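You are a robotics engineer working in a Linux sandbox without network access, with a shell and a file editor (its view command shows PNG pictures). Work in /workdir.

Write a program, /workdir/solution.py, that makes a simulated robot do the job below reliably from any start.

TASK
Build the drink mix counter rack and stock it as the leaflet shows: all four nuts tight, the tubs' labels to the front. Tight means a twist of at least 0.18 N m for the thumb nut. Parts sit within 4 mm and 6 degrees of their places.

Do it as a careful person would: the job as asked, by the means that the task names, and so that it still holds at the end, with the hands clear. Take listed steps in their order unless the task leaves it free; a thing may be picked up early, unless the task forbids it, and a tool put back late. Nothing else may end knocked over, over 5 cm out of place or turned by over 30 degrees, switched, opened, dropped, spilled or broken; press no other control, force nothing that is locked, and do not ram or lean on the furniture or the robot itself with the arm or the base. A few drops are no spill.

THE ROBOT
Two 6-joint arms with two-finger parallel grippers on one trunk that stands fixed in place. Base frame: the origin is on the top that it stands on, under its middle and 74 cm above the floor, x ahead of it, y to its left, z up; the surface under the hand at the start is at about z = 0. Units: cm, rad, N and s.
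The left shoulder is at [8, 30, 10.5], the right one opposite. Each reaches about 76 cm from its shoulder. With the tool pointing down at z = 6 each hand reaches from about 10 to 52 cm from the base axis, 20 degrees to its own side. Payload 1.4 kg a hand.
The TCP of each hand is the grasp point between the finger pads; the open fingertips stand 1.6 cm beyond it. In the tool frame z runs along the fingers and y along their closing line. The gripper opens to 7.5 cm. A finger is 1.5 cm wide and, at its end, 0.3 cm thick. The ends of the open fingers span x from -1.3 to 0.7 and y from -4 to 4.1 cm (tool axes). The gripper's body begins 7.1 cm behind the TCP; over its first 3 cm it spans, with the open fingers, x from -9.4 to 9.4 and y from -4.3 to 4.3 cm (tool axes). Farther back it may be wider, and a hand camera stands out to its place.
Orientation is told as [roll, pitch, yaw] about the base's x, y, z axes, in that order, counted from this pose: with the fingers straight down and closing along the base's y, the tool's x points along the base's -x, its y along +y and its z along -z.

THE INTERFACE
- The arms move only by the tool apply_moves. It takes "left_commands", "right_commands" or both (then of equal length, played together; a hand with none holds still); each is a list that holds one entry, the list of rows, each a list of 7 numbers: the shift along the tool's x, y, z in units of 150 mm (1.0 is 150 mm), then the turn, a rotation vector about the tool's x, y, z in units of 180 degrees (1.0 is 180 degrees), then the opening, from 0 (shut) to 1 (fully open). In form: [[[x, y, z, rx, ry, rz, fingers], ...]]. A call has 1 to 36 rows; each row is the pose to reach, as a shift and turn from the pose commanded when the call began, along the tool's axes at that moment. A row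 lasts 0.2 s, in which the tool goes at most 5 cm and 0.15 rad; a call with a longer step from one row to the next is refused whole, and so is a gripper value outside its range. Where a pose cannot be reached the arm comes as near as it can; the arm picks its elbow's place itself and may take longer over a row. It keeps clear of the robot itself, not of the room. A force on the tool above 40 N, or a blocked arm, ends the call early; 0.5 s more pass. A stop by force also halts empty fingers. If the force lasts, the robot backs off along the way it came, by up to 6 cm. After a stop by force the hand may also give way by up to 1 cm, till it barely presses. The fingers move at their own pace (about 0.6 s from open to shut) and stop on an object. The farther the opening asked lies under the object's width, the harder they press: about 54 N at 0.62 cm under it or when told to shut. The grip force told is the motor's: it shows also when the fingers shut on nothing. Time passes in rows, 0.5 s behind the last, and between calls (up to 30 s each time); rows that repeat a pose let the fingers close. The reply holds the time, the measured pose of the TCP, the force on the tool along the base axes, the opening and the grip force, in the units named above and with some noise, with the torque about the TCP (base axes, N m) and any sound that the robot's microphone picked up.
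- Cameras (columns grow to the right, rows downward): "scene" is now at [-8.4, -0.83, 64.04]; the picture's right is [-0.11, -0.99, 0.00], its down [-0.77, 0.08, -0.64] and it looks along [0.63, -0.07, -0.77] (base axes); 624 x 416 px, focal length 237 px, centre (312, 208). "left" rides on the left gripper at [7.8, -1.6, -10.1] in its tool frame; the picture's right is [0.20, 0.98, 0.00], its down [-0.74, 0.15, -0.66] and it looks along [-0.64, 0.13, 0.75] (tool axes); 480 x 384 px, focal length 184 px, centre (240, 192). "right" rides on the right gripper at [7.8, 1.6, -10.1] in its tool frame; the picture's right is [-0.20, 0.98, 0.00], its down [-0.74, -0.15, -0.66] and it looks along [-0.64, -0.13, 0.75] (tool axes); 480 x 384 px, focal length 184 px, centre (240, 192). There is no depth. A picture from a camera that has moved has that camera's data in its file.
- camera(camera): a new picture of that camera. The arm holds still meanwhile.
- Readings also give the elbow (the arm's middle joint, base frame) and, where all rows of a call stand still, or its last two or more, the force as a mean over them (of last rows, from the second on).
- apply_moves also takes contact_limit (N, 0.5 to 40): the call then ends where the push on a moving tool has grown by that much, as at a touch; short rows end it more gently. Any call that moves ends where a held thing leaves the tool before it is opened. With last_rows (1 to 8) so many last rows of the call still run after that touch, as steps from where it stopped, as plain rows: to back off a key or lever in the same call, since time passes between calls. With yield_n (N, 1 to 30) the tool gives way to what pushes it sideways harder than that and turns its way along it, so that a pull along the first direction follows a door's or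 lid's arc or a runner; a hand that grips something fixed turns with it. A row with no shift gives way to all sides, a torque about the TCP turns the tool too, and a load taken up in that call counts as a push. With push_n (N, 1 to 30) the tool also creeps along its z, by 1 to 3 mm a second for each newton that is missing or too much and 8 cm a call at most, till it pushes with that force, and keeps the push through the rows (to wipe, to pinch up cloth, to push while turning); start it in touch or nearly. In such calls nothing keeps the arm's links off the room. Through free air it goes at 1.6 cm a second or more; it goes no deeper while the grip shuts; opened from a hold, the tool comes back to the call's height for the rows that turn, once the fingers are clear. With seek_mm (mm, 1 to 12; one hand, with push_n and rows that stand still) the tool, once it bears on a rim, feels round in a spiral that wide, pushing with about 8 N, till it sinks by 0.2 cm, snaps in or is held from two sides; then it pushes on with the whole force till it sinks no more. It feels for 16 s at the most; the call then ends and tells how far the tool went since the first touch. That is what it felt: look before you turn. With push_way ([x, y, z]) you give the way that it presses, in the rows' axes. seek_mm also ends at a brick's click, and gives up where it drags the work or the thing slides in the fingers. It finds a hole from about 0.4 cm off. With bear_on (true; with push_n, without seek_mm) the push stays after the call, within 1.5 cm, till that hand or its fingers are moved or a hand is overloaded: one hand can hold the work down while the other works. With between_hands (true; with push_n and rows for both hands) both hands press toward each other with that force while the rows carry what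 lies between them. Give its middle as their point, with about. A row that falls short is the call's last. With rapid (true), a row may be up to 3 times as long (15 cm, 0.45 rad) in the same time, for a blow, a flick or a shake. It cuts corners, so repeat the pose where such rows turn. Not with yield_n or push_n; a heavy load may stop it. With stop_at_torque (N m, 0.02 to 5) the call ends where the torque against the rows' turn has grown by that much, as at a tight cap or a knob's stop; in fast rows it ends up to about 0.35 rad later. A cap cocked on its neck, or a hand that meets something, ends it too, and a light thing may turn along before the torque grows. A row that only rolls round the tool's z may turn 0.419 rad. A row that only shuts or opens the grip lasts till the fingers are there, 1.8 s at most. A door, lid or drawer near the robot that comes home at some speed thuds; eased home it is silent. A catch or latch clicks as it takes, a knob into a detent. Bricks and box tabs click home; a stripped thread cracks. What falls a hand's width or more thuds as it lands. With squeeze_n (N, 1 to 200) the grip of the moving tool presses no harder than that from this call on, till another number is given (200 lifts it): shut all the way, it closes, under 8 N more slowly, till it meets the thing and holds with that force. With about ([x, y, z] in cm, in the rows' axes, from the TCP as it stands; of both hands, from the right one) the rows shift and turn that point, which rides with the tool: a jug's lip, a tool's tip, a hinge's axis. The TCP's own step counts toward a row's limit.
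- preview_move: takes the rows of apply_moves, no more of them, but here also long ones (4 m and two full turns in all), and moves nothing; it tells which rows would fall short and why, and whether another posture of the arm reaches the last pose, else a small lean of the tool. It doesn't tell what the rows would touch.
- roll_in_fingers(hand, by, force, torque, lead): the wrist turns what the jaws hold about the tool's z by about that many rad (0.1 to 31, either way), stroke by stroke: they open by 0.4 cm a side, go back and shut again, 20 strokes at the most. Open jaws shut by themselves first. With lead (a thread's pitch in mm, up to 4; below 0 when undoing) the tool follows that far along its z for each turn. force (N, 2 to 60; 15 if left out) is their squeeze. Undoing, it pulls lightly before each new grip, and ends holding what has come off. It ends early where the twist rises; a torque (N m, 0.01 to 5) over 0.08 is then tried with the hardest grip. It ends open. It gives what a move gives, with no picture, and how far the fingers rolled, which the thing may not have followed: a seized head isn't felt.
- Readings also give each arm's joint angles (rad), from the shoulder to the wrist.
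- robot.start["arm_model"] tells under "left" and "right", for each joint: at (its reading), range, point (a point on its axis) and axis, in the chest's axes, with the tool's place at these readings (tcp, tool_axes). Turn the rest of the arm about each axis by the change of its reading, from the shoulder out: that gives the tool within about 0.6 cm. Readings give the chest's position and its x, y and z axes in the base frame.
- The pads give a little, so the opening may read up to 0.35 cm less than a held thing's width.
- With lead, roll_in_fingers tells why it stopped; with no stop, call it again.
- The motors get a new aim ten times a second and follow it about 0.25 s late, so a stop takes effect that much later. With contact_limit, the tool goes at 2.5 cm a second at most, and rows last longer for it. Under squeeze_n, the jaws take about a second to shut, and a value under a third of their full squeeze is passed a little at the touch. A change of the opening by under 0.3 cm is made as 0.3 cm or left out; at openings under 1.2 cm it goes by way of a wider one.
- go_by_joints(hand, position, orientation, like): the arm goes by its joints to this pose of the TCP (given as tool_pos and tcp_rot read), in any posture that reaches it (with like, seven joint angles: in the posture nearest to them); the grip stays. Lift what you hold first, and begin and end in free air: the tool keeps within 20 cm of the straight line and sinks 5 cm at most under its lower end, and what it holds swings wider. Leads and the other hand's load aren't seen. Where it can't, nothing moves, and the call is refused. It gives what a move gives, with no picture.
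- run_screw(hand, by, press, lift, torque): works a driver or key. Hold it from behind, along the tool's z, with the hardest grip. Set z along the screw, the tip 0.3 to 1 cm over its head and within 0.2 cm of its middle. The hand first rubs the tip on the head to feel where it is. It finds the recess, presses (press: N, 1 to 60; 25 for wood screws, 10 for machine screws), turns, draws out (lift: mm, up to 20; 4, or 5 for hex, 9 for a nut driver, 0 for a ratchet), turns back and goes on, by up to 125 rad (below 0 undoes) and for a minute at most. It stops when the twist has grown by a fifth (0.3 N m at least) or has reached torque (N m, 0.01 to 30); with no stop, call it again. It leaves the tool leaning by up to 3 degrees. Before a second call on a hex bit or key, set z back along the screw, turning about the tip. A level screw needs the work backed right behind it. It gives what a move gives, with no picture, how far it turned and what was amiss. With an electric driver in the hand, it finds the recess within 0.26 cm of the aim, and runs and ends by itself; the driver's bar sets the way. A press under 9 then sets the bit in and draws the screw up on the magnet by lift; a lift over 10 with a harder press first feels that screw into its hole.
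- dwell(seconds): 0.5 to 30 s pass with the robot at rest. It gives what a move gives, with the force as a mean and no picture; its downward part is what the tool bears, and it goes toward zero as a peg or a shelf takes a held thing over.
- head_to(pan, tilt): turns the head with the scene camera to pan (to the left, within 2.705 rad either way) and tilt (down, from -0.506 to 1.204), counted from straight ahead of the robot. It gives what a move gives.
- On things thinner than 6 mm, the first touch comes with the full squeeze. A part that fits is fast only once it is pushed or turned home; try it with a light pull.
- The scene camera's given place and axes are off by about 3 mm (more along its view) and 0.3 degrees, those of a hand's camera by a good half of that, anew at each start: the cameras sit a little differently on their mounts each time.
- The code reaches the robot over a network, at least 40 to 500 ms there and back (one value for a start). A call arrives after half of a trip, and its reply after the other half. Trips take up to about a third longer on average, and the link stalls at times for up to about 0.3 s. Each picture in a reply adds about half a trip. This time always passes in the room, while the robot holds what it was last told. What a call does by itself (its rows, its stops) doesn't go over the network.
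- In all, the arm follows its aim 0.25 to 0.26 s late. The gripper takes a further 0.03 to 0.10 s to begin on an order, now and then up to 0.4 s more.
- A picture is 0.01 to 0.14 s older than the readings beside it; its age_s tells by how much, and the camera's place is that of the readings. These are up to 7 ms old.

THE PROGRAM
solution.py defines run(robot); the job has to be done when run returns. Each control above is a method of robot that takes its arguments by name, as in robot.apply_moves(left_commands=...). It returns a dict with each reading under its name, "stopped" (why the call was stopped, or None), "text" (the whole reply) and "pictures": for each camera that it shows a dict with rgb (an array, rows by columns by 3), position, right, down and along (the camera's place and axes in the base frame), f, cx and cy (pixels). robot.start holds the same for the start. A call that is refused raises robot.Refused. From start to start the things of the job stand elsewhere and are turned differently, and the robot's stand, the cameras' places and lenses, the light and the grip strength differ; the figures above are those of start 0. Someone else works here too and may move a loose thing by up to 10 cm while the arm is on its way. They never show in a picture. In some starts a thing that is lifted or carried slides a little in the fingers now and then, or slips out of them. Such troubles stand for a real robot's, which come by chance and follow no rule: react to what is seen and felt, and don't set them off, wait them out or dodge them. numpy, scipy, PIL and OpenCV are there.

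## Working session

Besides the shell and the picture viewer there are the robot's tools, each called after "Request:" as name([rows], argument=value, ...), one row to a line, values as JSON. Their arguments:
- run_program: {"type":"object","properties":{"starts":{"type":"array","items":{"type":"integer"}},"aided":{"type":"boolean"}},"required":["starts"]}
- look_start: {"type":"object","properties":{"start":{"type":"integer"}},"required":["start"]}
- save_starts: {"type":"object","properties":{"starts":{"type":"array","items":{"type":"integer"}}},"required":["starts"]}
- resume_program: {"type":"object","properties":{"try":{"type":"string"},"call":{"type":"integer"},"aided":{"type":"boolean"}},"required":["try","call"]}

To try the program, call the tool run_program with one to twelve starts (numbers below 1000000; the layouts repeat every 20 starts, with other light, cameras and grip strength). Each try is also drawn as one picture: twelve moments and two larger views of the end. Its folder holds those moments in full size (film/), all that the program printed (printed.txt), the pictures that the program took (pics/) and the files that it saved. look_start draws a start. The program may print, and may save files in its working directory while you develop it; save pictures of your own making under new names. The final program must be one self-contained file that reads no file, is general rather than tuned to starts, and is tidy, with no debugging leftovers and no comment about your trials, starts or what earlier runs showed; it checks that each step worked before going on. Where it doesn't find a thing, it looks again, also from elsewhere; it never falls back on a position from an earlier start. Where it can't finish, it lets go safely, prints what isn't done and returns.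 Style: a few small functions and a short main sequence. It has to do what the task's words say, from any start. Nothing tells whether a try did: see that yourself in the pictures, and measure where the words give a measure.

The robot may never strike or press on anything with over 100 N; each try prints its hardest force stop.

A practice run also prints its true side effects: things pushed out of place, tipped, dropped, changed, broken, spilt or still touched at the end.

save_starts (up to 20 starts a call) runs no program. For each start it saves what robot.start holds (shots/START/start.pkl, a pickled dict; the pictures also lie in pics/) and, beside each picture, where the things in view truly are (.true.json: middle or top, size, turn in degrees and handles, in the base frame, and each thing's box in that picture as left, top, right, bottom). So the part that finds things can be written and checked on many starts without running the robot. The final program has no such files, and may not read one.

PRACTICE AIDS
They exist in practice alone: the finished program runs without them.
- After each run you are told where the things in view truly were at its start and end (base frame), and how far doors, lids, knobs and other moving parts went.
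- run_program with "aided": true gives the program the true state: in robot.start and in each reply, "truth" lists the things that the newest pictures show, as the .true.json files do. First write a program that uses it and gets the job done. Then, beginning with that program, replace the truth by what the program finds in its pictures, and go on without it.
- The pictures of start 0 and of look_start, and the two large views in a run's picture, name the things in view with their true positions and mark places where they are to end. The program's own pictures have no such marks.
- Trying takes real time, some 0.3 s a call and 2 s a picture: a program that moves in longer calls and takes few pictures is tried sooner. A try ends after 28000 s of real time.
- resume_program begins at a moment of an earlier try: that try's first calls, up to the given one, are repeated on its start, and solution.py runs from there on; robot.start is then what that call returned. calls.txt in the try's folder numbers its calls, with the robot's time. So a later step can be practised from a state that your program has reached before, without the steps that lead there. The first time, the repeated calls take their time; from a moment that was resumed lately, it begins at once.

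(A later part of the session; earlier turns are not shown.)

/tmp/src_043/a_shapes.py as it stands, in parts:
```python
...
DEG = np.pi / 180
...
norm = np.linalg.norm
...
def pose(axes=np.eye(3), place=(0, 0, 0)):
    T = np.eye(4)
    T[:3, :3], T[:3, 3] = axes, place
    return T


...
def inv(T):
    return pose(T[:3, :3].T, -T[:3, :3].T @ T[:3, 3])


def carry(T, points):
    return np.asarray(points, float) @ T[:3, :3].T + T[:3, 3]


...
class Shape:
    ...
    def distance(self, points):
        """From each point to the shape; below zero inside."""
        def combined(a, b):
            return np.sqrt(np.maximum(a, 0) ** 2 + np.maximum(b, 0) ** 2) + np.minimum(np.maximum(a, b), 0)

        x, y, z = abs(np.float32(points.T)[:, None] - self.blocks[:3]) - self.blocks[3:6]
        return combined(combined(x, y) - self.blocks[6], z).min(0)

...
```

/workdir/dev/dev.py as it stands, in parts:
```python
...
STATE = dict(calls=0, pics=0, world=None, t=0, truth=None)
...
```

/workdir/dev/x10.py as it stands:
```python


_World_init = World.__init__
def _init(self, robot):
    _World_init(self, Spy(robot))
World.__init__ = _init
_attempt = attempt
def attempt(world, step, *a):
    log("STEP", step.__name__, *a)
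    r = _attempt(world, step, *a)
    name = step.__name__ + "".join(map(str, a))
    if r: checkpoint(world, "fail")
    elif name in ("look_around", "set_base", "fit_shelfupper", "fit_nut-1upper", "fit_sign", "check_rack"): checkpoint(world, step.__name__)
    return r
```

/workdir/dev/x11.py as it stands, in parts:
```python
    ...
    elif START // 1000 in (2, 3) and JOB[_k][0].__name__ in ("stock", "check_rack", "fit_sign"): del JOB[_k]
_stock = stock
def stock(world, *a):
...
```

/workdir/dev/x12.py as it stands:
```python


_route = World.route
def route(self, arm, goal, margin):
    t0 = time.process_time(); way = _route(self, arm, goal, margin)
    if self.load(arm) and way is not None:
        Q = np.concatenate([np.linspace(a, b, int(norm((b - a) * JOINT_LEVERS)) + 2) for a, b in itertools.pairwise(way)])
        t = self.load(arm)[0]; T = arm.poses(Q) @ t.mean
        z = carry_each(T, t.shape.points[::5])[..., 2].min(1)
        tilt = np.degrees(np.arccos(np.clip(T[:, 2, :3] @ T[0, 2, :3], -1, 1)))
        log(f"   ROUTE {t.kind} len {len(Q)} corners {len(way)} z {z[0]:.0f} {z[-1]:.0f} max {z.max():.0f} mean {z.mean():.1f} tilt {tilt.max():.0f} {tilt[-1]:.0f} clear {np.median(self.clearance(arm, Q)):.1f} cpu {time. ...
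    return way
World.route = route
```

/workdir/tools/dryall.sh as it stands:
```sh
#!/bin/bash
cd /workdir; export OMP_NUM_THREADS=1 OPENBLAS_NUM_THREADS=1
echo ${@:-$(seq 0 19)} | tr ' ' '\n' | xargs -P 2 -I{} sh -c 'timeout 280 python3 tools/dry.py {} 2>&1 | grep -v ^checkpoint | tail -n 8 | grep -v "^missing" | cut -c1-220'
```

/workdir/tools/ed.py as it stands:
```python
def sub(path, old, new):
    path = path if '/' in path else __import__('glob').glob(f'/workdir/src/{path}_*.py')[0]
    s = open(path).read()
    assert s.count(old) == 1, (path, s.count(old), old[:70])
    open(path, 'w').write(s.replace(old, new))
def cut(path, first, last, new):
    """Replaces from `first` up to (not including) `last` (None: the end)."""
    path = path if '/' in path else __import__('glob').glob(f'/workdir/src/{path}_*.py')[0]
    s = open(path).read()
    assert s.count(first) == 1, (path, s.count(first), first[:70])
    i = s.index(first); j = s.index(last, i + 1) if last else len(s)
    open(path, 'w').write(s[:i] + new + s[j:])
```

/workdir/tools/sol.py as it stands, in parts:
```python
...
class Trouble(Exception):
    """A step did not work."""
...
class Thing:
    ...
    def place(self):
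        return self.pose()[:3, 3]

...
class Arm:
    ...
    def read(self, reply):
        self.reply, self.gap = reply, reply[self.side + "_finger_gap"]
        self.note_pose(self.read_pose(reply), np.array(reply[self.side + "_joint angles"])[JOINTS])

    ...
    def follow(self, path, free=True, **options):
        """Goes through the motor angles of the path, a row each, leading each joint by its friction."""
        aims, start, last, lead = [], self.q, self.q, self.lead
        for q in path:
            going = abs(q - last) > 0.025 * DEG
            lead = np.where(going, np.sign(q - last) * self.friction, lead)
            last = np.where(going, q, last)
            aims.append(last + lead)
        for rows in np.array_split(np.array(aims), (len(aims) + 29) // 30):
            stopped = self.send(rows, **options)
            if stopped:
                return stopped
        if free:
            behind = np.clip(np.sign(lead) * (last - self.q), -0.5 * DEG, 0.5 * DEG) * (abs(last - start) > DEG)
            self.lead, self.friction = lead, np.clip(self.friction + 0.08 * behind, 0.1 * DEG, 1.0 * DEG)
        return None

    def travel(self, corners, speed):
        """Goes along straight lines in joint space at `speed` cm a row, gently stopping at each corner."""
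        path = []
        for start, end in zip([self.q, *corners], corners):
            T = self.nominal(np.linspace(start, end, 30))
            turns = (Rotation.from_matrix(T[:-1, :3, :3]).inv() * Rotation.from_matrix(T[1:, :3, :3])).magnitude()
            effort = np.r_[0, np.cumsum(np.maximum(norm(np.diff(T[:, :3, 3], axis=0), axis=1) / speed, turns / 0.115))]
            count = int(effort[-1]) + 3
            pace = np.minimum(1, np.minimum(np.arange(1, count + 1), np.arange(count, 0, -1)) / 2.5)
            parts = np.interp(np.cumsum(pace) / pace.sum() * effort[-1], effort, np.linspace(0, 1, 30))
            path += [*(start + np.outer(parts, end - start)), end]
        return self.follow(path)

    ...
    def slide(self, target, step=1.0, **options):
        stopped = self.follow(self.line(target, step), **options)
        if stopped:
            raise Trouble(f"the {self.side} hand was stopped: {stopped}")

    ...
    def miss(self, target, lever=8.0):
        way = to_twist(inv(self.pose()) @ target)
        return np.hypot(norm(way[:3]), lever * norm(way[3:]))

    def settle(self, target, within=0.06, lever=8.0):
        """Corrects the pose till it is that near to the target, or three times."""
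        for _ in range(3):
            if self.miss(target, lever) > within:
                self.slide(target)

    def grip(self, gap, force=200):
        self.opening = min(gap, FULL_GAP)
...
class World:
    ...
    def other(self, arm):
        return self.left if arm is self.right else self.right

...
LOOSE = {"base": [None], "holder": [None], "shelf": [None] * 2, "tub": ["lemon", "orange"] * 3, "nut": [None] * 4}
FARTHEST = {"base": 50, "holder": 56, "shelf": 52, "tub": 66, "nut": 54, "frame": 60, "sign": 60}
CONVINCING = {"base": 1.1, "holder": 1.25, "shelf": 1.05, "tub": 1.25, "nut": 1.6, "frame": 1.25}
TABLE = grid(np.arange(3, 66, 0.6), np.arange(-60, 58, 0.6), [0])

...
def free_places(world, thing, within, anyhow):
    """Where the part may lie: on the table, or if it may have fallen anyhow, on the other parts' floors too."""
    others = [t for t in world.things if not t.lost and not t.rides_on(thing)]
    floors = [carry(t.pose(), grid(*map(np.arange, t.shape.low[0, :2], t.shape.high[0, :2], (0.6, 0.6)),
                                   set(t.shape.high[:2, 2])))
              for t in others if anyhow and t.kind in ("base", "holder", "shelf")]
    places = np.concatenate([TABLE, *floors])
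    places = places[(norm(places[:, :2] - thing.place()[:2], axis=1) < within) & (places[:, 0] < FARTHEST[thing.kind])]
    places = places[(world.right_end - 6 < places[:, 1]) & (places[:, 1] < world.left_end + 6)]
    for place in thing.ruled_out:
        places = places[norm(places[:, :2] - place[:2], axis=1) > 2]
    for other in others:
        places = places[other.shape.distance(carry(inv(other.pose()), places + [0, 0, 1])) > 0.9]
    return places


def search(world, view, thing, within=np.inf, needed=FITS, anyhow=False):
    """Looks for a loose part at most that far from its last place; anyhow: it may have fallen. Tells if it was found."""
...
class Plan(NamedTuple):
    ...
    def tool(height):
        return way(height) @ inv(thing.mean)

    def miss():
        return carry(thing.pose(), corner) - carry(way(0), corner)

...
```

View /workdir/view/m.png

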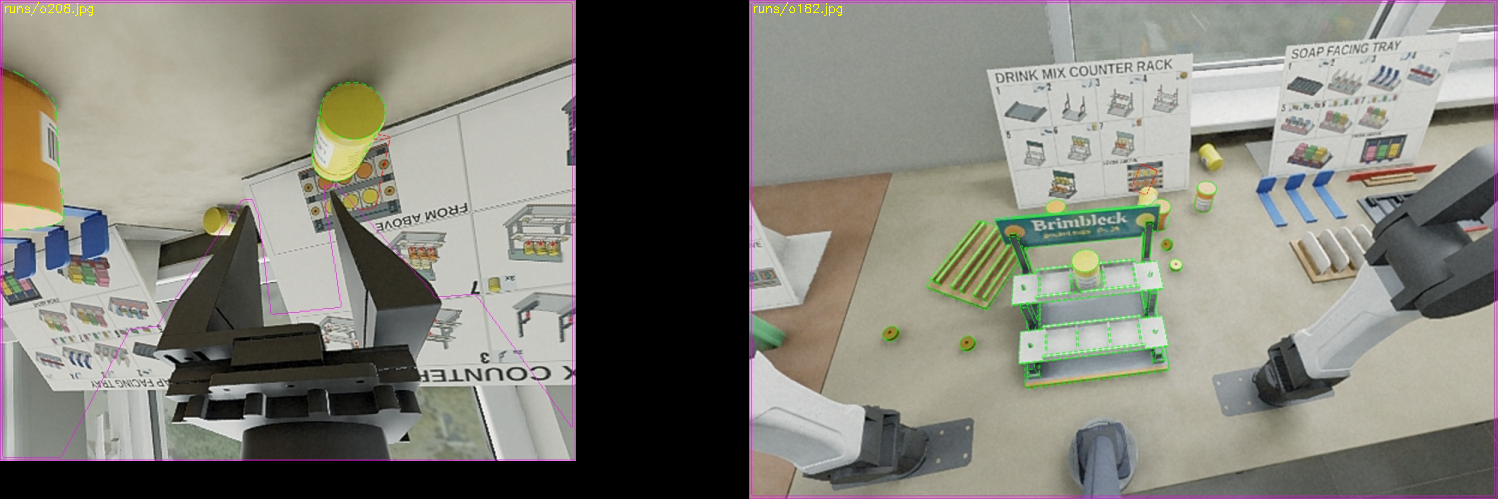

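```bash
cd /workdir; python3 - <<'E'
exec(open('tools/ed.py').read())
sub('c','''        if free:
            behind =''','''        if free and not self.is_held_up():
            behind =''')
sub('c','''    def travel(self, corners, speed):''','''    def is_held_up(self):
        return abs(self.lead).max() > 2 * DEG

    def travel(self, corners, speed):''')
sub('c','''            if self.miss(target, lever) > within:
                self.slide(target)''','''            if self.miss(target, lever) > within:
                self.slide(target)
                if self.is_held_up():
                    return''')
sub('e','''    for other in others:
        places = places[other.shape.distance(carry(inv(other.pose()), places + [0, 0, 1])) > 0.9]''','''    for other in others:
        places = places[other.shape.distance(carry(inv(other.pose()), places + [0, 0, 1])) > 0.9]
    if "leaflet" in world.fixtures:
        x, y, _ = (places - world.fixtures["leaflet"][1][:3, 3]).T
        places = places[(x < 1.5) | (abs(y) > 21)]''')
sub('e','"tub": 66, "nut": 54, "frame": 60, "sign": 60}','"tub": 66, "nut": 54, "frame": 60}')
sub('e','''    places = places[(norm(places[:, :2] - thing.place()[:2], axis=1) < within) & (places[:, 0] < FARTHEST[thing.kind])]''','''    places = places[norm(places[:, :2] - thing.place()[:2], axis=1) < within]
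    places = places[places[:, 0] < FARTHEST[thing.kind] + 12 * anyhow]''')
sub('e','np.arange(3, 66, 0.6)','np.arange(-3, 71, 0.6)')
E
grep -n "FARTHEST" src/*.py | cut -c1-120; grep -n "^RESTS" -A12 src/a_shapes.py | cut -c1-170
cat runs/04[23]_start1*/moves.txt | python3 -c "
import sys,re,numpy as np
v=[]
for l in sys.stdin:
    m=re.search(r'dq\[(.*?)\] F\[(.*?)\]',l); v.append((np.abs(np.array(m[1].split(),float)).max(),np.linalg.norm(eval(m[2])),int(re.search(r' n(\d+) ',l)[1])))
v=np.array(v); f=v[v[:,2]>12]; print(len(v),len(f),np.percentile(f[:,0],[50,90,99,99.9]),(f[:,0]>2).mean(),(v[:,0]>2).mean())"
```

```text
src/e_find.py:39:FARTHEST = {"base": 50, "holder": 56, "shelf": 52, "tub": 66, "nut": 54, "frame": 60}
src/e_find.py:131:    places = places[places[:, 0] < FARTHEST[thing.kind] + 12 * anyhow]
245:RESTS = {"base": [turn()], "holder": [turn()], "shelf": [turn()], "sign": [],
246-         "frame": [turn(y=side * np.pi / 2) for side in (1, -1)],
247-         "nut": [turn(x=-tilt * DEG) for tilt in (0, 41.5, 90, 104, 180)], "tub": [turn(), turn(x=-88.6 * DEG)]}
248-# And the turns in which it may lean on something after a fall.
249-LEANING = {"tub": [turn(x=-tilt * DEG) for tilt in (18, 40, 65)],
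250-           "shelf": [turn(*tilts * DEG) for tilts in np.array([(22, 0), (-22, 0), (0, 16), (0, -16)])],
251-           "frame": [turn(y=tilt * DEG) for tilt in (-68, -45, -22, 22, 45, 68)]}
252-
253-
254-def resting(shape, rest):
255-    return shift(z=-carry(rest, shape.middles)[:, 2].min()) @ rest
256-
257-
11033 3038 [ 0.8     1.4    17.163  89.4704] 0.03192890059249506 0.05583250249252243
```

```bash
cd /workdir; sed -i 's/"nut": 54, "frame": 60}/"nut": 54, "frame": 60, "sign": 60}/' src/e_find.py; cat runs/04[23]_start1*/moves.txt | python3 -c "
import sys,re,numpy as np
k=0
for l in sys.stdin:
    m=re.search(r'dq\[(.*?)\] F\[(.*?)\]',l); d=np.abs(np.array(m[1].split(),float)).max(); n=int(re.search(r' n(\d+) ',l)[1])
    if d>2 and 'STOP' not in l and '0.36' not in l.split('gap')[1]:
        k+=1
        if k%14==0: print(l.strip()[:175])
print(k)"
```

```text
[120 260s] l n1 at[21.33  9.58  2.97] tilt1.3 cmd-meas[-2.16  3.42  0.73] dq[-1.4 -1.6  1.6  8.   1.5  0.2] F[2.6, -9.1, -8.0] T[0.59, 0.01, -0.24] gap2.1
[1140 2174s] l n21 at[15.71 19.17 20.52] tilt56.5 cmd-meas[-0.04  1.19 -0.85] dq[0.6 0.  1.  3.4 0.8 0.6] F[1.7, -0.3, 0.3] T[-0.19, 0.02, -0.04] gap4.97
[101 246s] r n1 at[ 20.72 -13.43   2.95] tilt1.0 cmd-meas[-3.59  0.83  0.8 ] dq[ 1.4 -0.3  0.5  4.4 -8.5  1. ] F[7.5, -1.6, -2.5] T[-0.24, 0.04, 0.01] gap2.07
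[139 280s] l n1 at[22.51  0.58  3.18] tilt13.4 cmd-meas[-2.38  2.2   0.53] dq[ 0.9 -1.6  1.1  6.1 -1.9 -0. ] F[4.5, -4.6, -4.9] T[-0.61, -0.26, -0.13] gap2.07
[146 288s] l n1 at[20.15 13.05  3.24] tilt14.0 cmd-meas[0.46 3.93 0.61] dq[-1.3 -2.   0.5  6.3  7.2 -1.9] F[-0.2, -8.4, -7.0] T[-0.25, 0.34, -0.01] gap2.07
[70 190s] l n2 at[ 7.5  -4.21  2.89] tilt30.4 cmd-meas[-0.53 -0.2  -1.35] dq[ 0.9  2.3  0.5 -2.1  0.3  0.5] F[0.6, 0.3, 1.4] T[0.07, 0.02, 0.01] gap3.79
[140 311s] r n1 at[ 19.67 -14.69   3.01] tilt1.2 cmd-meas[-4.83  0.24  0.9 ] dq[ 2.1 -0.1  1.1  6.6 -9.7  2. ] F[12.6, -7.0, 0.3] T[0.5, -0.03, -0.02] gap2.09
[272 514s] l n20 at[24.85 31.98 18.33] tilt47.0 cmd-meas[-0.16 -0.61  0.26] dq[ 3.3  0.  -0.6  1.2  1.7  1.8] F[0.9, 1.3, -0.1] T[0.0, 0.01, 0.01] gap1.88
[9 35s] l n19 at[23.27  3.96 15.29] tilt52.2 cmd-meas[-1.05 -0.63  0.15] dq[ 2.3 -0.5  0.3 -0.4  0.5  1.5] F[1.9, -1.1, 1.0] T[0.02, -0.06, -0.01] gap7.5
[124 289s] r n1 at[ 32.11 -23.39   2.87] tilt0.8 cmd-meas[-3.85  0.42  0.6 ] dq[ 1.3 -1.   1.   7.2 -3.2  2.3] F[8.3, -5.3, -1.3] T[0.57, 0.24, 0.01] gap2.06
[153 350s] r n1 at[ 19.51 -17.81   3.04] tilt1.4 cmd-meas[-2.43  2.07  0.48] dq[ 1.9 -0.3  0.   1.4 -8.1  2.5] F[9.2, -9.4, 0.9] T[0.35, 0.15, -0.08] gap2.09
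[1018 2145s] r n2 at[12.86 -7.9  11.91] tilt33.6 cmd-meas[-0.94  0.05 -0.16] dq[ 0.3  0.2 -0.4  0.6 -3.1 -0. ] F[2.7, -0.5, -1.2] T[0.0, -0.16, 0.04] gap4.18
[125 306s] l n1 at[19.08  1.91  3.19] tilt11.7 cmd-meas[0.24 3.04 0.36] dq[-0.9 -1.2  0.9  4.9  3.4 -2.8] F[2.1, -8.8, 0.0] T[0.2, 0.39, 0.17] gap2.08
[138 286s] r n1 at[ 22.83 -22.21   2.88] tilt4.4 cmd-meas[-0.54  2.82  0.35] dq[ 1.4  0.1 -0.7 -0.6 -7.6  1.7] F[0.6, -8.0, 3.7] T[0.19, -0.05, -0.25] gap2.17
[145 295s] r n1 at[ 19.3  -16.17   2.91] tilt2.4 cmd-meas[-3.41  1.92  0.81] dq[  1.3  -0.2   0.5   3.  -10.8   2.1] F[8.4, -9.2, 0.5] T[0.24, -0.15, 0.07] gap2.08
[1147 2164s] r n2 at[23.39 -5.1  16.4 ] tilt32.4 cmd-meas[ 1.31 -0.98  0.33] dq[-1.1 -1.   0.4 -0.6  3.2 -0.7] F[-8.9, 15.7, 12.0] T[0.05, 0.06, 0.11] gap4.19
[139 290s] l n1 at[25.97  2.23  2.89] tilt0.7 cmd-meas[-0.16  2.92  0.48] dq[-1.  -1.1  1.   4.6  3.7 -1.7] F[0.5, -6.6, -2.2] T[0.28, 0.15, -0.06] gap2.07
[135 295s] l n1 at[24.71 -2.85  3.06] tilt14.1 cmd-meas[-4.32  1.62  0.71] dq[ 1.8 -1.4  0.7  8.1 -5.7  1.8] F[7.2, -2.4, -6.9] T[-0.55, -0.36, -0.24] gap2.07
[142 304s] l n1 at[19.41  8.49  3.07] tilt13.5 cmd-meas[0.23 3.5  0.54] dq[-1.  -1.5  0.4  6.1  5.5 -2.2] F[-1.2, -7.7, -6.3] T[-0.21, -0.02, 0.09] gap2.07
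[832 1454s] r n3 at[14.92 -2.95 14.12] tilt39.4 cmd-meas[ 0.72 -2.54 -1.81] dq[-0.6  0.3  1.6  3.8  5.3 -0.7] F[-4.0, 0.7, 16.8] T[-0.11, 0.01, -0.08] gap4.18
[138 293s] l n1 at[26.04  0.87  3.03] tilt4.6 cmd-meas[-3.81  3.96  0.76] dq[-0.6 -0.9  1.9 11.3 -2.9  0.8] F[6.5, -9.1, -6.0] T[0.4, -0.24, -0.41] gap2.1
[145 300s] l n1 at[21.05  7.69  3.06] tilt1.0 cmd-meas[-3.67  3.53  0.97] dq[ 0.1 -0.7  1.2 11.  -1.7  0.1] F[4.8, -5.8, -4.1] T[-0.09, -0.28, -0.18] gap2.07
[139 350s] r n1 at[ 29.22 -25.73   3.01] tilt2.3 cmd-meas[-3.58  2.18  0.64] dq[ 1.8 -0.6  0.7  6.3 -7.3  1.2] F[8.3, -9.7, 3.4] T[0.47, -0.32, -0.21] gap2.09
[146 360s] r n1 at[ 20.04 -16.46   3.03] tilt2.5 cmd-meas[-0.54  2.8   0.5 ] dq[ 1.6  0.1 -1.  -2.2 -6.   2. ] F[2.7, -7.7, 0.7] T[0.64, -0.09, -0.2] gap2.09
[153 370s] r n1 at[ 19.03 -10.59   3.03] tilt0.5 cmd-meas[0.58 3.53 0.68] dq[ 1.   0.1 -1.4 -5.7 -4.1  1.1] F[0.1, -9.5, -1.4] T[-0.15, -0.01, -0.05] gap2.06
[1114 3165s] l n20 at[36.46 33.38 37.18] tilt70.5 cmd-meas[-0.01  0.58 -0.46] dq[-1.6 -1.1  2.3 -1.9 -1.  -1. ] F[0.6, 0.5, 2.8] T[0.04, 0.05, -0.09] gap1.1
[155 352s] r n1 at[13.14 -9.48  3.1 ] tilt1.7 cmd-meas[ 0.47 -1.08  0.04] dq[ 0.4 -0.3  0.7  2.   1.8 -5.9] F[-1.2, 5.9, -0.3] T[-0.3, 0.09, -1.03] gap2.07
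[162 364s] r n1 at[ 19.12 -11.76   3.1 ] tilt1.7 cmd-meas[3.2  0.71 0.49] dq[-1.2  0.8 -0.1 -5.   7.  -3.7] F[-10.9, 2.2, 6.7] T[-0.26, -0.16, -0.7] gap2.07
[210 450s] r n1 at[ 20.65 -11.11   2.9 ] tilt1.0 cmd-meas[1.89 1.31 0.37] dq[ 0.3  0.1 -1.7 -3.6  0.7 -3.5] F[-4.8, -3.6, -0.8] T[0.17, -0.17, -0.69] gap2.07
[95 258s] l n1 at[13.52 14.06  2.91] tilt1.7 cmd-meas[0.58 1.98 0.25] dq[-0.3 -0.1  0.5  3.7  3.2 -3.5] F[-2.4, -5.5, -2.4] T[0.33, -0.21, 0.38] gap2.07
[102 271s] l n1 at[17.29 15.7   2.9 ] tilt1.0 cmd-meas[2.17 0.44 0.41] dq[-1.2  0.4  0.  -1.4  6.1 -2.3] F[-6.9, -1.4, 4.5] T[0.09, 0.02, 0.29] gap2.07
[132 325s] r n1 at[27.78 -7.37  2.88] tilt2.3 cmd-meas[-4.61 -3.88  0.98] dq[-0.5 -0.8  1.8 12.7 -1.4  1.3] F[6.4, 9.8, -1.3] T[-0.56, -0.24, 0.47] gap2.07
[131 289s] r n1 at[ 26.23 -18.67   2.99] tilt1.3 cmd-meas[-4.04  1.92  0.85] dq[ 1.8 -0.   0.5  6.2 -9.   1.7] F[7.8, -7.2, -0.9] T[0.05, 0.2, 0.11] gap2.06
[138 296s] r n1 at[ 18.47 -13.73   3.01] tilt0.9 cmd-meas[-2.11  2.09  0.58] dq[ 1.7 -0.1 -0.   0.2 -7.7  1.6] F[6.7, -4.6, 1.1] T[0.23, -0.06, -0.13] gap2.06
[107 273s] r n1 at[ 21.42 -18.06   2.94] tilt1.6 cmd-meas[2.51 2.47 0.63] dq[ 1.2  0.4 -1.7 -6.3 -2.4 -1.1] F[-4.6, -7.0, 0.2] T[0.45, -0.28, -0.55] gap2.09
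[114 285s] r n1 at[ 27.93 -10.68   2.94] tilt0.4 cmd-meas[3.33 4.66 1.24] dq[ 1.1 -0.2 -2.7 -9.5 -3.7  0.8] F[-5.9, -9.3, -2.7] T[0.04, 0.05, -0.27] gap2.06
[122 268s] r n1 at[33.41 -1.13  2.73] tilt29.3 cmd-meas[-2.1  -1.28  0.41] dq[ 0.7 -2.4  0.9  5.3  0.4  1.6] F[6.9, 4.7, -7.2] T[0.0, 0.35, 0.16] gap2.08
[129 281s] r n1 at[25.87 -4.18  2.88] tilt28.4 cmd-meas[-1.37 -0.54  0.17] dq[ 0.7 -1.6  0.7  2.8 -0.7  2.1] F[6.1, 2.5, -4.5] T[-0.14, 0.23, 0.3] gap2.08
[159 339s] r n1 at[23.28 -4.76  2.91] tilt1.8 cmd-meas[-5.05 -0.53  0.92] dq[ 1.6 -0.3  1.2  7.7 -8.5  3.2] F[10.2, -0.7, -0.1] T[-0.23, -0.04, 0.37] gap2.08
546
```

```bash
cd /workdir; python3 - <<'E'
exec(open('tools/ed.py').read())
sub('c','return abs(self.lead).max() > 2 * DEG','return abs(self.lead).max() > 2 * DEG and norm(self.reply[self.side + "_ft_force"]) > 14')
sub('dev/x11.py','''_stock = stock''','''_attempt2 = attempt
def attempt(world, step, *a):
    STATE["t0"] = STATE["t"]
    return _attempt2(world, step, *a)
_find_again = find_again
def find_again(world, thing):
    if STATE["t"] - STATE["t0"] > 700: raise Trouble("too long")
    _find_again(world, thing)
_stock = stock''')
E
tools/build.sh dev/dev.py dev/x10.py dev/x12.py; SEED=1 tools/dryall.sh 2 5; tools/build.sh dev/dev.py dev/x10.py dev/x11.py dev/x12.py
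```

```text
2 cpu 62 rows 975s [19. -1.] -88 semmmDD 70 9.0 2.8 0 True fr fr sh sh nu:85 nu:95 nu:55 nu:60 si st st stm st st stm ch wi
5 cpu 71 rows 1082s [21. -6.] -101 semmmDmDD 60 13.0 1.1 0 True fr fr sh sh nu:90 nu:95 nu:55 nu:45 si st st stm st st stm ch wi
```

Request:
run_program(starts=[1021,1023,1026,1029,2004,2005,3006,3007], aided=true)

```text
start 1021: the program ran to its end; ended at 2162 s after 956 calls; force stops 0; side effects: none; picture: runs/044_start1021/film.png
truly, at the start (base frame, cm): counter rack base middle [32.7, -8.0, 1.3], turned -90.0 degrees; side frame middle [40.7, 16.3, 10.7], turned -93.0 degrees; side frame middle [40.4, 11.1, 10.7], turned -93.0 degrees; header sign middle [41.0, 21.5, 4.6], turned -3.0 degrees; small shelf middle [30.5, -31.2, 0.9], turned 180.0 degrees; orange drink mix tub middle [47.9, 3.6, 3.1], turned -64.0 degrees; orange drink mix tub middle [49.4, -20.2, 3.1], turned -22.0 degrees; orange drink mix tub middle [50.4, -27.5, 3.1], turned -32.0 degrees; small shelf middle [31.8, -40.3, 0.9], turned 1.0 degrees; lemon drink mix tub middle [48.8, -4.5, 3.1], turned -130.0 degrees; lemon drink mix tub middle [48.6, -12.4, 3.1], turned -82.0 degrees; lemon drink mix tub middle [58.1, -32.2, 3.1], turned 16.0 degrees; thumb nut middle [11.8, 22.2, 0.8], turned -57.0 degrees; thumb nut middle [19.5, 21.7, 0.8], turned 104.0 degrees; thumb nut middle [26.6, 13.5, 0.8], turned -74.0 degrees; thumb nut middle [11.2, -0.6, 0.8], turned -172.0 degrees
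truly, at the end (base frame, cm): counter rack base middle [19.2, -3.3, 1.3], turned -91.0 degrees; side frame middle [19.6, 7.5, 10.7], turned -91.0 degrees; side frame middle [19.2, -14.0, 10.7], turned -91.0 degrees; header sign middle [27.0, -3.2, 20.0], turned -91.0 degrees; small shelf middle [14.7, -3.1, 5.5], turned -91.0 degrees; orange drink mix tub middle [14.8, -3.0, 8.1], turned -93.0 degrees; orange drink mix tub middle [14.3, -8.7, 8.1], turned -97.0 degrees; orange drink mix tub middle [14.8, 2.1, 8.1], turned -91.0 degrees; small shelf middle [22.0, -3.3, 12.1], turned 89.0 degrees; lemon drink mix tub middle [22.2, 2.0, 14.7], turned -91.0 degrees; lemon drink mix tub middle [22.1, -3.3, 14.7], turned -92.0 degrees; lemon drink mix tub middle [21.9, -8.2, 14.7], turned -90.0 degrees; thumb nut middle [11.8, 22.2, 0.8], turned -57.0 degrees; thumb nut middle [19.5, 21.7, 0.8], turned 104.0 degrees; thumb nut middle [36.3, -5.2, 0.8], turned 118.0 degrees; thumb nut middle [26.4, -25.2, 0.8], turned 23.0 degrees
checkpoint look_around 176 549.6
checkpoint set_base 253 698.8
checkpoint fit_shelf 436 1027.5
checkpoint fit_sign 485 1099.0
checkpoint check_rack 954 2151.4

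start 1023: the program ran to its end; ended at 875 s after 455 calls; force stops 0; side effects: none; picture: runs/044_start1023/film.png
truly, at the start (base frame, cm): counter rack base middle [28.5, -19.1, 1.3], turned -85.0 degrees; side frame middle [43.1, 6.6, 10.7], turned -97.0 degrees; side frame middle [42.5, 1.5, 10.7], turned -97.0 degrees; header sign middle [43.8, 11.8, 4.6], turned -7.0 degrees; small shelf middle [25.5, -38.2, 0.9], turned -2.0 degrees; orange drink mix tub middle [48.0, -6.5, 3.1], turned -65.0 degrees; orange drink mix tub middle [50.0, -29.1, 3.1], turned -48.0 degrees; orange drink mix tub middle [45.3, -36.9, 3.1], turned -96.0 degrees; small shelf middle [33.2, -47.2, 0.9], turned 3.0 degrees; lemon drink mix tub middle [48.0, -14.0, 3.1], turned -130.0 degrees; lemon drink mix tub middle [50.7, -21.0, 3.1], turned -84.0 degrees; thumb nut middle [22.2, 16.0, 0.8], turned -91.0 degrees; thumb nut middle [20.4, 4.6, 0.8], turned 175.0 degrees; thumb nut middle [12.9, -1.8, 0.8], turned -93.0 degrees; thumb nut middle [22.8, -2.0, 0.8], turned -117.0 degrees; green spray bottle middle [28.9, 48.2, 5.9], turned -90.0 degrees
truly, at the end (base frame, cm): counter rack base middle [20.3, -2.1, 1.3], turned -90.0 degrees; side frame middle [20.5, 8.6, 10.7], turned -90.0 degrees; side frame middle [20.6, -12.8, 10.7], turned -89.0 degrees; header sign middle [28.2, -2.0, 20.0], turned 90.0 degrees; small shelf middle [15.7, -2.1, 5.5], turned 90.0 degrees; orange drink mix tub middle [48.0, -6.5, 3.1], turned -65.0 degrees; orange drink mix tub middle [50.0, -29.1, 3.1], turned -48.0 degrees; orange drink mix tub middle [45.3, -36.9, 3.1], turned -96.0 degrees; small shelf middle [23.2, -2.0, 12.1], turned 90.0 degrees;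 lemon drink mix tub middle [15.3, -22.0, 2.1], turned -52.0 degrees; lemon drink mix tub middle [23.2, -1.9, 14.7], turned -89.0 degrees; lemon drink mix tub middle [23.3, -7.4, 14.7], turned -90.0 degrees; thumb nut middle [22.2, 16.0, 0.8], turned -91.0 degrees; thumb nut middle [30.4, 21.7, 0.8], turned 129.0 degrees; thumb nut middle [10.0, -50.0, 0.8], turned 99.0 degrees; yellow price ticket middle [25.4, -83.2, 2.8], turned -90.0 degrees
checkpoint look_around 42 123.0
checkpoint set_base 132 280.3
checkpoint fit_shelf 292 553.2
checkpoint fit_sign 342 627.9
checkpoint fail 453 864.0
Stopped, as neither hand can take the lemon tub to its place. Not done: lemon tub 3, orange tub 1, orange tub 2, orange tub 3, the last check.

start 1026: the program ran to its end; ended at 2234 s after 1012 calls; force stops 0; side effects: none; picture: runs/044_start1026/film.png
truly, at the start (base frame, cm): counter rack base middle [33.3, 3.3, 1.3], turned -91.0 degrees; side frame middle [40.0, 30.6, 10.7], turned -99.0 degrees; side frame middle [39.2, 25.5, 10.7], turned -99.0 degrees; header sign middle [40.8, 35.8, 4.6], turned -9.0 degrees; small shelf middle [23.7, -14.7, 0.9], turned -4.0 degrees; orange drink mix tub middle [48.8, 15.3, 3.1], turned -55.0 degrees; orange drink mix tub middle [48.7, -9.1, 3.1], turned -21.0 degrees; orange drink mix tub middle [42.6, -20.1, 3.1], turned -88.0 degrees; small shelf middle [34.2, -29.1, 0.9], turned 6.0 degrees; lemon drink mix tub middle [49.5, 7.0, 3.1], turned -137.0 degrees; lemon drink mix tub middle [47.4, -0.2, 3.1], turned -81.0 degrees; lemon drink mix tub middle [55.7, -23.6, 3.1], turned -84.0 degrees; thumb nut middle [24.0, 39.2, 0.8], turned 31.0 degrees; thumb nut middle [12.8, 21.9, 0.8], turned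 -78.0 degrees; thumb nut middle [19.9, 12.9, 0.8], turned -62.0 degrees; thumb nut middle [13.3, 6.5, 0.8], turned 49.0 degrees
truly, at the end (base frame, cm): counter rack base middle [22.4, 4.0, 1.3], turned -90.0 degrees; side frame middle [22.8, 14.7, 10.7], turned -91.0 degrees; side frame middle [22.5, -6.7, 10.7], turned -91.0 degrees; header sign middle [30.2, 3.8, 20.0], turned -91.0 degrees; small shelf middle [25.3, 3.9, 12.1], turned -91.0 degrees; orange drink mix tub middle [17.9, 4.2, 8.1], turned -90.0 degrees; orange drink mix tub middle [18.1, 9.3, 8.1], turned -92.0 degrees; orange drink mix tub middle [18.0, -1.4, 8.1], turned -83.0 degrees; small shelf middle [17.8, 4.1, 5.5], turned 89.0 degrees; lemon drink mix tub middle [25.4, 9.3, 14.7], turned -94.0 degrees; lemon drink mix tub middle [25.5, 3.9, 14.7], turned -88.0 degrees; lemon drink mix tub middle [25.2, -1.6, 14.7], turned -89.0 degrees; thumb nut middle [24.0, 39.2, 0.8], turned 31.0 degrees; thumb nut middle [12.8, 21.9, 0.8], turned -78.0 degrees; thumb nut middle [30.9, -22.0, 0.8], turned -61.0 degrees; thumb nut middle [25.0, -22.2, 0.8], turned 38.0 degrees
checkpoint look_around 39 127.8
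checkpoint set_base 146 336.7
checkpoint fit_shelf 340 676.3
checkpoint fit_sign 403 768.4
checkpoint check_rack 1010 2223.4

start 1029: the program ran to its end; ended at 1501 s after 768 calls; force stops 0; side effects: none; picture: runs/044_start1029/film.png
truly, at the start (base frame, cm): counter rack base middle [28.6, -8.6, 1.3], turned -88.0 degrees; side frame middle [41.8, 16.3, 10.7], turned -92.0 degrees; side frame middle [41.6, 11.1, 10.7], turned -92.0 degrees; header sign middle [42.0, 21.5, 4.6], turned -2.0 degrees; small shelf middle [31.3, -27.0, 0.9], turned 0.0 degrees; orange drink mix tub middle [43.5, 4.3, 3.1], turned -48.0 degrees; orange drink mix tub middle [44.4, -18.6, 3.1], turned -43.0 degrees; orange drink mix tub middle [50.1, -26.3, 3.1], turned -102.0 degrees; small shelf middle [29.1, -37.0, 0.9], turned -2.0 degrees; lemon drink mix tub middle [48.7, -3.5, 3.1], turned 23.0 degrees; lemon drink mix tub middle [49.1, -10.6, 3.1], turned -73.0 degrees; lemon drink mix tub middle [48.4, -37.8, 3.1], turned -73.0 degrees; thumb nut middle [19.4, 18.0, 0.8], turned -83.0 degrees; thumb nut middle [14.6, 10.7, 0.8], turned -64.0 degrees; thumb nut middle [28.0, 12.7, 0.8], turned -79.0 degrees; thumb nut middle [19.9, 10.8, 0.8], turned -68.0 degrees
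truly, at the end (base frame, cm): counter rack base middle [18.9, -0.3, 1.3], turned -90.0 degrees; side frame middle [19.2, 10.4, 10.7], turned -90.0 degrees; side frame middle [19.1, -11.0, 10.7], turned -90.0 degrees; header sign middle [26.8, -0.2, 20.0], turned -90.0 degrees; small shelf middle [14.3, -0.3, 5.5], turned 90.0 degrees; orange drink mix tub middle [14.2, -0.4, 8.1], turned -88.0 degrees; orange drink mix tub middle [14.3, 5.1, 8.1], turned -93.0 degrees; orange drink mix tub middle [14.4, -5.7, 8.1], turned -90.0 degrees; small shelf middle [21.8, -0.2, 12.1], turned 90.0 degrees; lemon drink mix tub middle [21.8, -5.5, 14.7], turned -92.0 degrees; lemon drink mix tub middle [21.6, -0.3, 14.7], turned -90.0 degrees; lemon drink mix tub middle [21.8, 5.1, 14.7], turned -91.0 degrees; thumb nut middle [19.4, 18.0, 0.8], turned -83.0 degrees; thumb nut middle [25.8, 29.0, 0.8], turned -5.0 degrees; thumb nut middle [41.7, -30.8, 0.8], turned -103.0 degrees; yellow price ticket middle [25.4, -73.2, 2.8], turned -90.0 degrees
checkpoint look_around 39 128.0
checkpoint set_base 137 299.0
checkpoint fit_shelf 312 594.4
checkpoint fit_sign 359 661.9
checkpoint check_rack 766 1490.3

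start 2004: the program ran to its end; ended at 1042 s after 610 calls; force stops 0; side effects: none; picture: runs/044_start2004/film.png
truly, at the start (base frame, cm): counter rack base middle [23.3, -13.6, 1.3], turned -88.0 degrees; side frame middle [36.3, 14.1, 10.7], turned -98.0 degrees; side frame middle [35.5, 8.9, 10.7], turned -98.0 degrees; header sign middle [37.0, 19.2, 4.6], turned -8.0 degrees; small shelf middle [26.0, -33.2, 0.9], turned -2.0 degrees; orange drink mix tub middle [41.9, 1.2, 3.1], turned -76.0 degrees; orange drink mix tub middle [43.3, -24.6, 3.1], turned -71.0 degrees; orange drink mix tub middle [43.0, -32.8, 3.1], turned -88.0 degrees; small shelf middle [28.8, -41.7, 0.9], turned -1.0 degrees; lemon drink mix tub middle [40.0, -9.3, 3.1], turned -128.0 degrees; lemon drink mix tub middle [46.5, -16.7, 3.1], turned -91.0 degrees; lemon drink mix tub middle [45.9, -42.7, 3.1], turned 150.0 degrees; thumb nut middle [14.2, 17.5, 0.8], turned -146.0 degrees; thumb nut middle [12.9, 8.7, 0.8], turned -61.0 degrees; thumb nut middle [21.1, 9.8, 0.8], turned -106.0 degrees; thumb nut middle [18.7, 2.6, 0.8], turned -77.0 degrees
truly, at the end (base frame, cm): counter rack base middle [24.2, -7.0, 1.3], turned -100.0 degrees; side frame middle [26.3, 3.5, 10.7], turned -100.0 degrees; side frame middle [22.7, -17.6, 10.7], turned -100.0 degrees; header sign middle [37.0, 19.2, 4.6], turned -8.0 degrees; small shelf middle [27.0, -7.5, 12.1], turned 80.0 degrees; orange drink mix tub middle [41.9, 1.2, 3.1], turned -76.0 degrees; orange drink mix tub middle [43.3, -24.6, 3.1], turned -71.0 degrees; orange drink mix tub middle [43.3, -31.5, 3.1], turned -95.0 degrees; small shelf middle [19.7, -6.3, 5.5], turned 80.0 degrees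; lemon drink mix tub middle [40.0, -9.3, 3.1], turned -128.0 degrees; lemon drink mix tub middle [46.5, -16.7, 3.1], turned -91.0 degrees; lemon drink mix tub middle [45.9, -42.8, 3.1], turned 150.0 degrees; thumb nut middle [21.6, 4.3, 6.3], turned 170.0 degrees; thumb nut middle [18.0, -16.8, 6.3], turned -53.0 degrees; thumb nut middle [25.3, -18.0, 12.9], turned -61.0 degrees; thumb nut middle [28.9, 3.1, 12.9], turned -112.0 degrees
checkpoint look_around 38 108.7
checkpoint set_base 164 322.9
checkpoint fit_shelf 364 630.2

start 2005: the program ran to its end; ended at 1692 s after 657 calls; force stops 0; side effects: none; picture: runs/044_start2005/film.png
truly, at the start (base frame, cm): counter rack base middle [26.1, -13.4, 1.3], turned 97.0 degrees; side frame middle [36.5, 14.3, 10.7], turned -85.0 degrees; side frame middle [36.9, 9.1, 10.7], turned -85.0 degrees; header sign middle [36.1, 19.4, 4.6], turned 5.0 degrees; small shelf middle [26.4, -32.5, 0.9], turned 1.0 degrees; orange drink mix tub middle [43.7, -1.8, 3.1], turned -79.0 degrees; orange drink mix tub middle [42.7, -24.3, 3.1], turned -23.0 degrees; orange drink mix tub middle [44.7, -31.4, 3.1], turned -101.0 degrees; small shelf middle [22.6, -41.7, 0.9], turned 6.0 degrees; lemon drink mix tub middle [41.8, -9.1, 3.1], turned -132.0 degrees; lemon drink mix tub middle [45.1, -16.6, 3.1], turned -89.0 degrees; lemon drink mix tub middle [50.6, -40.8, 3.1], turned -65.0 degrees; thumb nut middle [15.6, 22.3, 0.8], turned -78.0 degrees; thumb nut middle [11.1, 10.6, 0.8], turned -70.0 degrees; thumb nut middle [7.0, 4.9, 0.8], turned -92.0 degrees; thumb nut middle [8.9, -0.6, 0.8], turned -66.0 degrees
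truly, at the end (base frame, cm): counter rack base middle [23.8, -8.1, 1.3], turned -102.0 degrees; side frame middle [26.2, 2.3, 10.7], turned -102.0 degrees; side frame middle [21.8, -18.6, 10.7], turned -102.0 degrees; header sign middle [37.4, 16.4, 4.6], turned 6.0 degrees; small shelf middle [19.3, -7.1, 5.5], turned 78.0 degrees; orange drink mix tub middle [33.5, -30.7, 3.1], turned 119.0 degrees; orange drink mix tub middle [42.7, -24.3, 3.1], turned -23.0 degrees; orange drink mix tub middle [45.4, -31.2, 3.1], turned -102.0 degrees; small shelf middle [26.5, -8.7, 12.1], turned 78.0 degrees; lemon drink mix tub middle [41.8, -9.1, 3.1], turned -132.0 degrees; lemon drink mix tub middle [45.1, -16.6, 3.1], turned -89.0 degrees; lemon drink mix tub middle [50.6, -40.8, 3.1], turned -65.0 degrees; thumb nut middle [21.5, 3.3, 6.3], turned -81.0 degrees; thumb nut middle [24.3, -19.1, 12.9], turned -84.0 degrees; thumb nut middle [17.3, -10.9, 5.8], turned -81.0 degrees; thumb nut middle [17.1, -17.6, 6.3], turned 84.0 degrees
checkpoint look_around 38 133.3
checkpoint set_base 279 688.6
checkpoint fit_shelf 433 1012.6
checkpoint fail 654 1674.6
Stopped, as the nut has been moved. Not done: the upper left nut.

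start 3006: the program ran to its end; ended at 780 s after 439 calls; force stops 0; side effects: none; picture: runs/044_start3006/film.png
truly, at the start (base frame, cm): counter rack base middle [33.3, 3.3, 1.3], turned -91.0 degrees; side frame middle [40.0, 30.6, 10.7], turned -99.0 degrees; side frame middle [39.2, 25.5, 10.7], turned -99.0 degrees; header sign middle [40.8, 35.8, 4.6], turned -9.0 degrees; small shelf middle [23.7, -14.7, 0.9], turned -4.0 degrees; orange drink mix tub middle [48.8, 15.3, 3.1], turned -55.0 degrees; orange drink mix tub middle [48.7, -9.1, 3.1], turned -21.0 degrees; orange drink mix tub middle [42.6, -20.1, 3.1], turned -88.0 degrees; small shelf middle [34.2, -29.1, 0.9], turned 6.0 degrees; lemon drink mix tub middle [49.5, 7.0, 3.1], turned -137.0 degrees; lemon drink mix tub middle [47.4, -0.2, 3.1], turned -81.0 degrees; lemon drink mix tub middle [55.7, -23.6, 3.1], turned -84.0 degrees; thumb nut middle [24.0, 39.2, 0.8], turned 31.0 degrees; thumb nut middle [12.8, 21.9, 0.8], turned -78.0 degrees; thumb nut middle [19.9, 12.9, 0.8], turned -62.0 degrees; thumb nut middle [13.3, 6.5, 0.8], turned 49.0 degrees
truly, at the end (base frame, cm): counter rack base middle [20.7, 4.3, 1.3], turned -90.0 degrees; side frame middle [20.9, 15.0, 10.7], turned -90.0 degrees; side frame middle [20.9, -6.4, 10.7], turned -90.0 degrees; header sign middle [40.8, 35.7, 4.6], turned -9.0 degrees; small shelf middle [23.5, 4.4, 12.1], turned -90.0 degrees; orange drink mix tub middle [48.8, 15.3, 3.1], turned -55.0 degrees; orange drink mix tub middle [48.7, -9.1, 3.1], turned -21.0 degrees; orange drink mix tub middle [42.6, -20.1, 3.1], turned -88.0 degrees; small shelf middle [16.1, 4.3, 5.5], turned 90.0 degrees; lemon drink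 mix tub middle [49.5, 7.0, 3.1], turned -137.0 degrees; lemon drink mix tub middle [47.4, -0.2, 3.1], turned -81.0 degrees; lemon drink mix tub middle [55.7, -23.6, 3.1], turned -84.0 degrees; thumb nut middle [24.0, 39.2, 0.8], turned 31.0 degrees; thumb nut middle [12.8, 21.9, 0.8], turned -78.0 degrees; thumb nut middle [32.0, -22.2, 0.8], turned -61.0 degrees; thumb nut middle [26.1, -22.2, 0.8], turned 51.0 degrees
checkpoint look_around 39 119.3
checkpoint set_base 108 231.2
checkpoint fit_shelf 435 759.9

start 3007: the program ran to its end; ended at 847 s after 418 calls; force stops 0; side effects: none; picture: runs/044_start3007/film.png
truly, at the start (base frame, cm): counter rack base middle [28.5, -14.0, 1.3], turned -86.0 degrees; side frame middle [42.6, 10.2, 10.7], turned -91.0 degrees; side frame middle [42.5, 5.0, 10.7], turned -91.0 degrees; header sign middle [42.6, 15.4, 4.6], turned -1.0 degrees; small shelf middle [28.5, -32.5, 0.9], turned 2.0 degrees; orange drink mix tub middle [49.7, -1.5, 3.1], turned -66.0 degrees; orange drink mix tub middle [45.2, -24.1, 3.1], turned 2.0 degrees; orange drink mix tub middle [48.2, -32.5, 3.1], turned -12.0 degrees; small shelf middle [32.5, -43.1, 0.9], turned -7.0 degrees; lemon drink mix tub middle [44.6, -8.8, 3.1], turned 42.0 degrees; lemon drink mix tub middle [45.6, -16.7, 3.1], turned -60.0 degrees; lemon drink mix tub middle [56.6, -42.1, 3.1], turned 64.0 degrees; thumb nut middle [34.5, 26.6, 0.8], turned 50.0 degrees; thumb nut middle [24.1, 14.9, 0.8], turned -101.0 degrees; thumb nut middle [18.4, 3.5, 0.8], turned -72.0 degrees; thumb nut middle [27.9, 2.3, 0.8], turned -78.0 degrees
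truly, at the end (base frame, cm): counter rack base middle [20.7, -2.8, 1.3], turned -90.0 degrees; side frame middle [21.0, 7.9, 10.7], turned -90.0 degrees; side frame middle [21.0, -13.5, 10.7], turned -90.0 degrees; header sign middle [44.4, 18.7, 4.6], turned -2.0 degrees; small shelf middle [23.6, -2.8, 12.1], turned 90.0 degrees; orange drink mix tub middle [50.4, -1.6, 3.1], turned -64.0 degrees; orange drink mix tub middle [45.2, -24.1, 3.1], turned 2.0 degrees; orange drink mix tub middle [48.2, -32.5, 3.1], turned -12.0 degrees; small shelf middle [16.2, -2.8, 5.5], turned 90.0 degrees; lemon drink mix tub middle [43.6, -12.7, 3.1], turned 35.0 degrees; lemon drink mix tub middle [45.4, -16.7, 3.1], turned -60.0 degrees; lemon drink mix tub middle [56.6, -42.1, 3.1], turned 64.0 degrees; thumb nut middle [34.5, 26.6, 0.8], turned 50.0 degrees; thumb nut middle [24.1, 14.9, 0.8], turned -101.0 degrees; thumb nut middle [40.9, -14.8, 0.8], turned 72.0 degrees; purple spray bottle middle [21.4, 53.2, 5.9], turned -94.0 degrees
checkpoint look_around 38 120.9
checkpoint set_base 114 249.3
checkpoint fit_shelf 414 825.9
```

```bash
cd /workdir; cat > tools/tr.sh <<'E'
#!/bin/bash
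# tr.sh RUN... : troubles, drops, finds
for r in "$@"; do echo "== $r"; grep -h "STEP\|TROUBLE\|\] find_again\|DROPPED\|make_room" /workdir/runs/$r/dev.txt | awk '/STEP/{s=$0; next} {if(s){print s; s=""} print}' | sed 's/stopped in row.*left the tool.*/SLIP/; s/the .* arm was stopped on its way: the held thing left the tool (on purpose)/(drop)/' | grep -v "(drop)" | cut -c1-${W:-120} | tr -s ' '; done
E
chmod +x tools/tr.sh; tools/tr.sh 044_start1021 044_start1023 044_start1026 044_start1029
```

```text
== 044_start1021
[4 18s] STEP look_around
[71 224s] TROUBLE look_around not all parts are to be found 
[138 435s] TROUBLE look_around not all parts are to be found 
[290 777s] STEP fit_frame -1
[295 796s] TROUBLE fit_frame the frame has been moved 
[338 855s] STEP fit_shelf lower
[345 875s] TROUBLE fit_shelf the shelf has been moved 
[485 1099s] STEP stock upper 0
[500 1144s] DROPPED tub 27/59 [ 34.72 -25.37 21.27] 0.0
[501 1145s] find_again lemon tub@[ 34.81 -25.35 15.44]
[555 1293s] STEP stock upper 1
[572 1347s] DROPPED tub 3/31 [ 51.95 -33.87 10.71] 0.02
[573 1348s] find_again lemon tub@[ 50.84 -34.32 4.55]
[596 1400s] DROPPED tub 19/30 [ 43.32 -36.56 9.8 ] 0.0
[597 1401s] find_again lemon tub@[ 42.41 -36.81 3.81]
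[647 1481s] STEP stock upper -1
[647 1481s] make_room lemon tub@[ 55.89 -17.61 0.46]
[651 1501s] TROUBLE stock neither hand can take the lemon tub to its place 
[653 1505s] make_room lemon tub@[ 56.9 -18.27 0.95]
[676 1544s] TROUBLE stock neither hand can take the lemon tub to its place 
[676 1544s] make_room lemon tub@[ 58. -17.44 0.81]
[695 1579s] TROUBLE stock neither hand can take the lemon tub to its place 
[695 1579s] make_room lemon tub@[ 57.41 -17.78 0.18]
[697 1586s] find_again lemon tub@[ 57.41 -17.78 0.18]
[726 1648s] TROUBLE stock neither hand can take the lemon tub to its place 
[766 1736s] TROUBLE stock the lemon tub has been moved 
[841 1874s] STEP stock lower 1
[878 1969s] TROUBLE stock the orange tub does not sit right 
== 044_start1023
[342 628s] STEP stock upper 0
[356 665s] DROPPED tub 27/43 [ 18.84 -16.58 20.38] 0.0
[357 666s] find_again lemon tub@[ 18.75 -16.74 14.54]
[435 797s] STEP stock upper -1
[435 797s] make_room lemon tub@[ 12.87 -23.63 2.08]
[439 817s] TROUBLE stock neither hand can take the lemon tub to its place 
[439 817s] make_room lemon tub@[ 12.88 -23.64 2.09]
[441 824s] TROUBLE stock neither hand can take the lemon tub to its place 
[441 824s] make_room lemon tub@[ 12.88 -23.65 2.09]
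[443 832s] TROUBLE stock neither hand can take the lemon tub to its place 
[443 832s] make_room lemon tub@[ 12.88 -23.64 2.1 ]
[445 837s] TROUBLE stock neither hand can take the lemon tub to its place 
[445 837s] make_room lemon tub@[ 12.87 -23.63 2.11]
[447 845s] TROUBLE stock neither hand can take the lemon tub to its place 
[447 845s] make_room lemon tub@[ 12.87 -23.64 2.11]
[449 852s] TROUBLE stock neither hand can take the lemon tub to its place 
[449 852s] make_room lemon tub@[ 12.87 -23.64 2.1 ]
[451 858s] TROUBLE stock neither hand can take the lemon tub to its place 
[451 858s] make_room lemon tub@[ 12.87 -23.64 2.1 ]
[453 864s] TROUBLE stock neither hand can take the lemon tub to its place 
== 044_start1026
[39 128s] STEP set_base
[44 139s] TROUBLE set_base the nut has been moved 
[403 768s] STEP stock upper 0
[417 813s] DROPPED tub 25/43 [28.84 7.24 32.08] 0.1
[418 814s] find_again lemon tub@[29.61 3.93 27.34]
[447 897s] DROPPED tub 29/51 [ 34.13 -16.03 22.12] 0.0
[448 898s] find_again lemon tub@[ 34.23 -15.74 16.45]
[469 942s] DROPPED tub 34/38 [26.8 4.35 21.84] 0.0
[470 943s] find_again lemon tub@[26.59 4.36 15.92]
[558 1172s] TROUBLE stock the lemon tub does not sit right 
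[587 1234s] STEP stock upper 1
[614 1314s] TROUBLE stock the lemon tub has been moved 
[661 1416s] STEP stock upper -1
[709 1555s] TROUBLE stock the lemon tub has been moved 
[788 1702s] STEP stock lower 1
[827 1799s] TROUBLE stock the orange tub does not sit right 
[906 1959s] STEP check_rack
[925 2045s] TROUBLE check_rack the sign is not at its place 
[925 2045s] find_again sign@[31.48 4. 16.66]
== 044_start1029
[39 128s] STEP set_base
[60 166s] TROUBLE set_base the nut has been moved 
[438 803s] STEP stock upper -1
[453 849s] DROPPED tub 18/23 [ 34.47 -36.51 9.08] 0.0
[454 850s] find_again lemon tub@[ 34.43 -36.82 3.22]
[471 880s] DROPPED tub 7/40 [ 21.59 -21.3 15.23] 0.0
[472 881s] find_again lemon tub@[ 21.34 -21.65 9.51]
[490 930s] TROUBLE stock the lemon tub has been moved 
[501 946s] TROUBLE stock the right hand cannot reach there 
[504 954s] TROUBLE stock the right hand cannot reach that far 
[507 962s] DROPPED tub 1/4 [ 27. -25.62 5.79] 0.0
[508 963s] find_again lemon tub@[ 24.21 -20.84 5.25]
[575 1086s] TROUBLE stock the lemon tub does not sit right 
[604 1128s] STEP stock lower 0
[643 1232s] TROUBLE stock the orange tub does not sit right 
```

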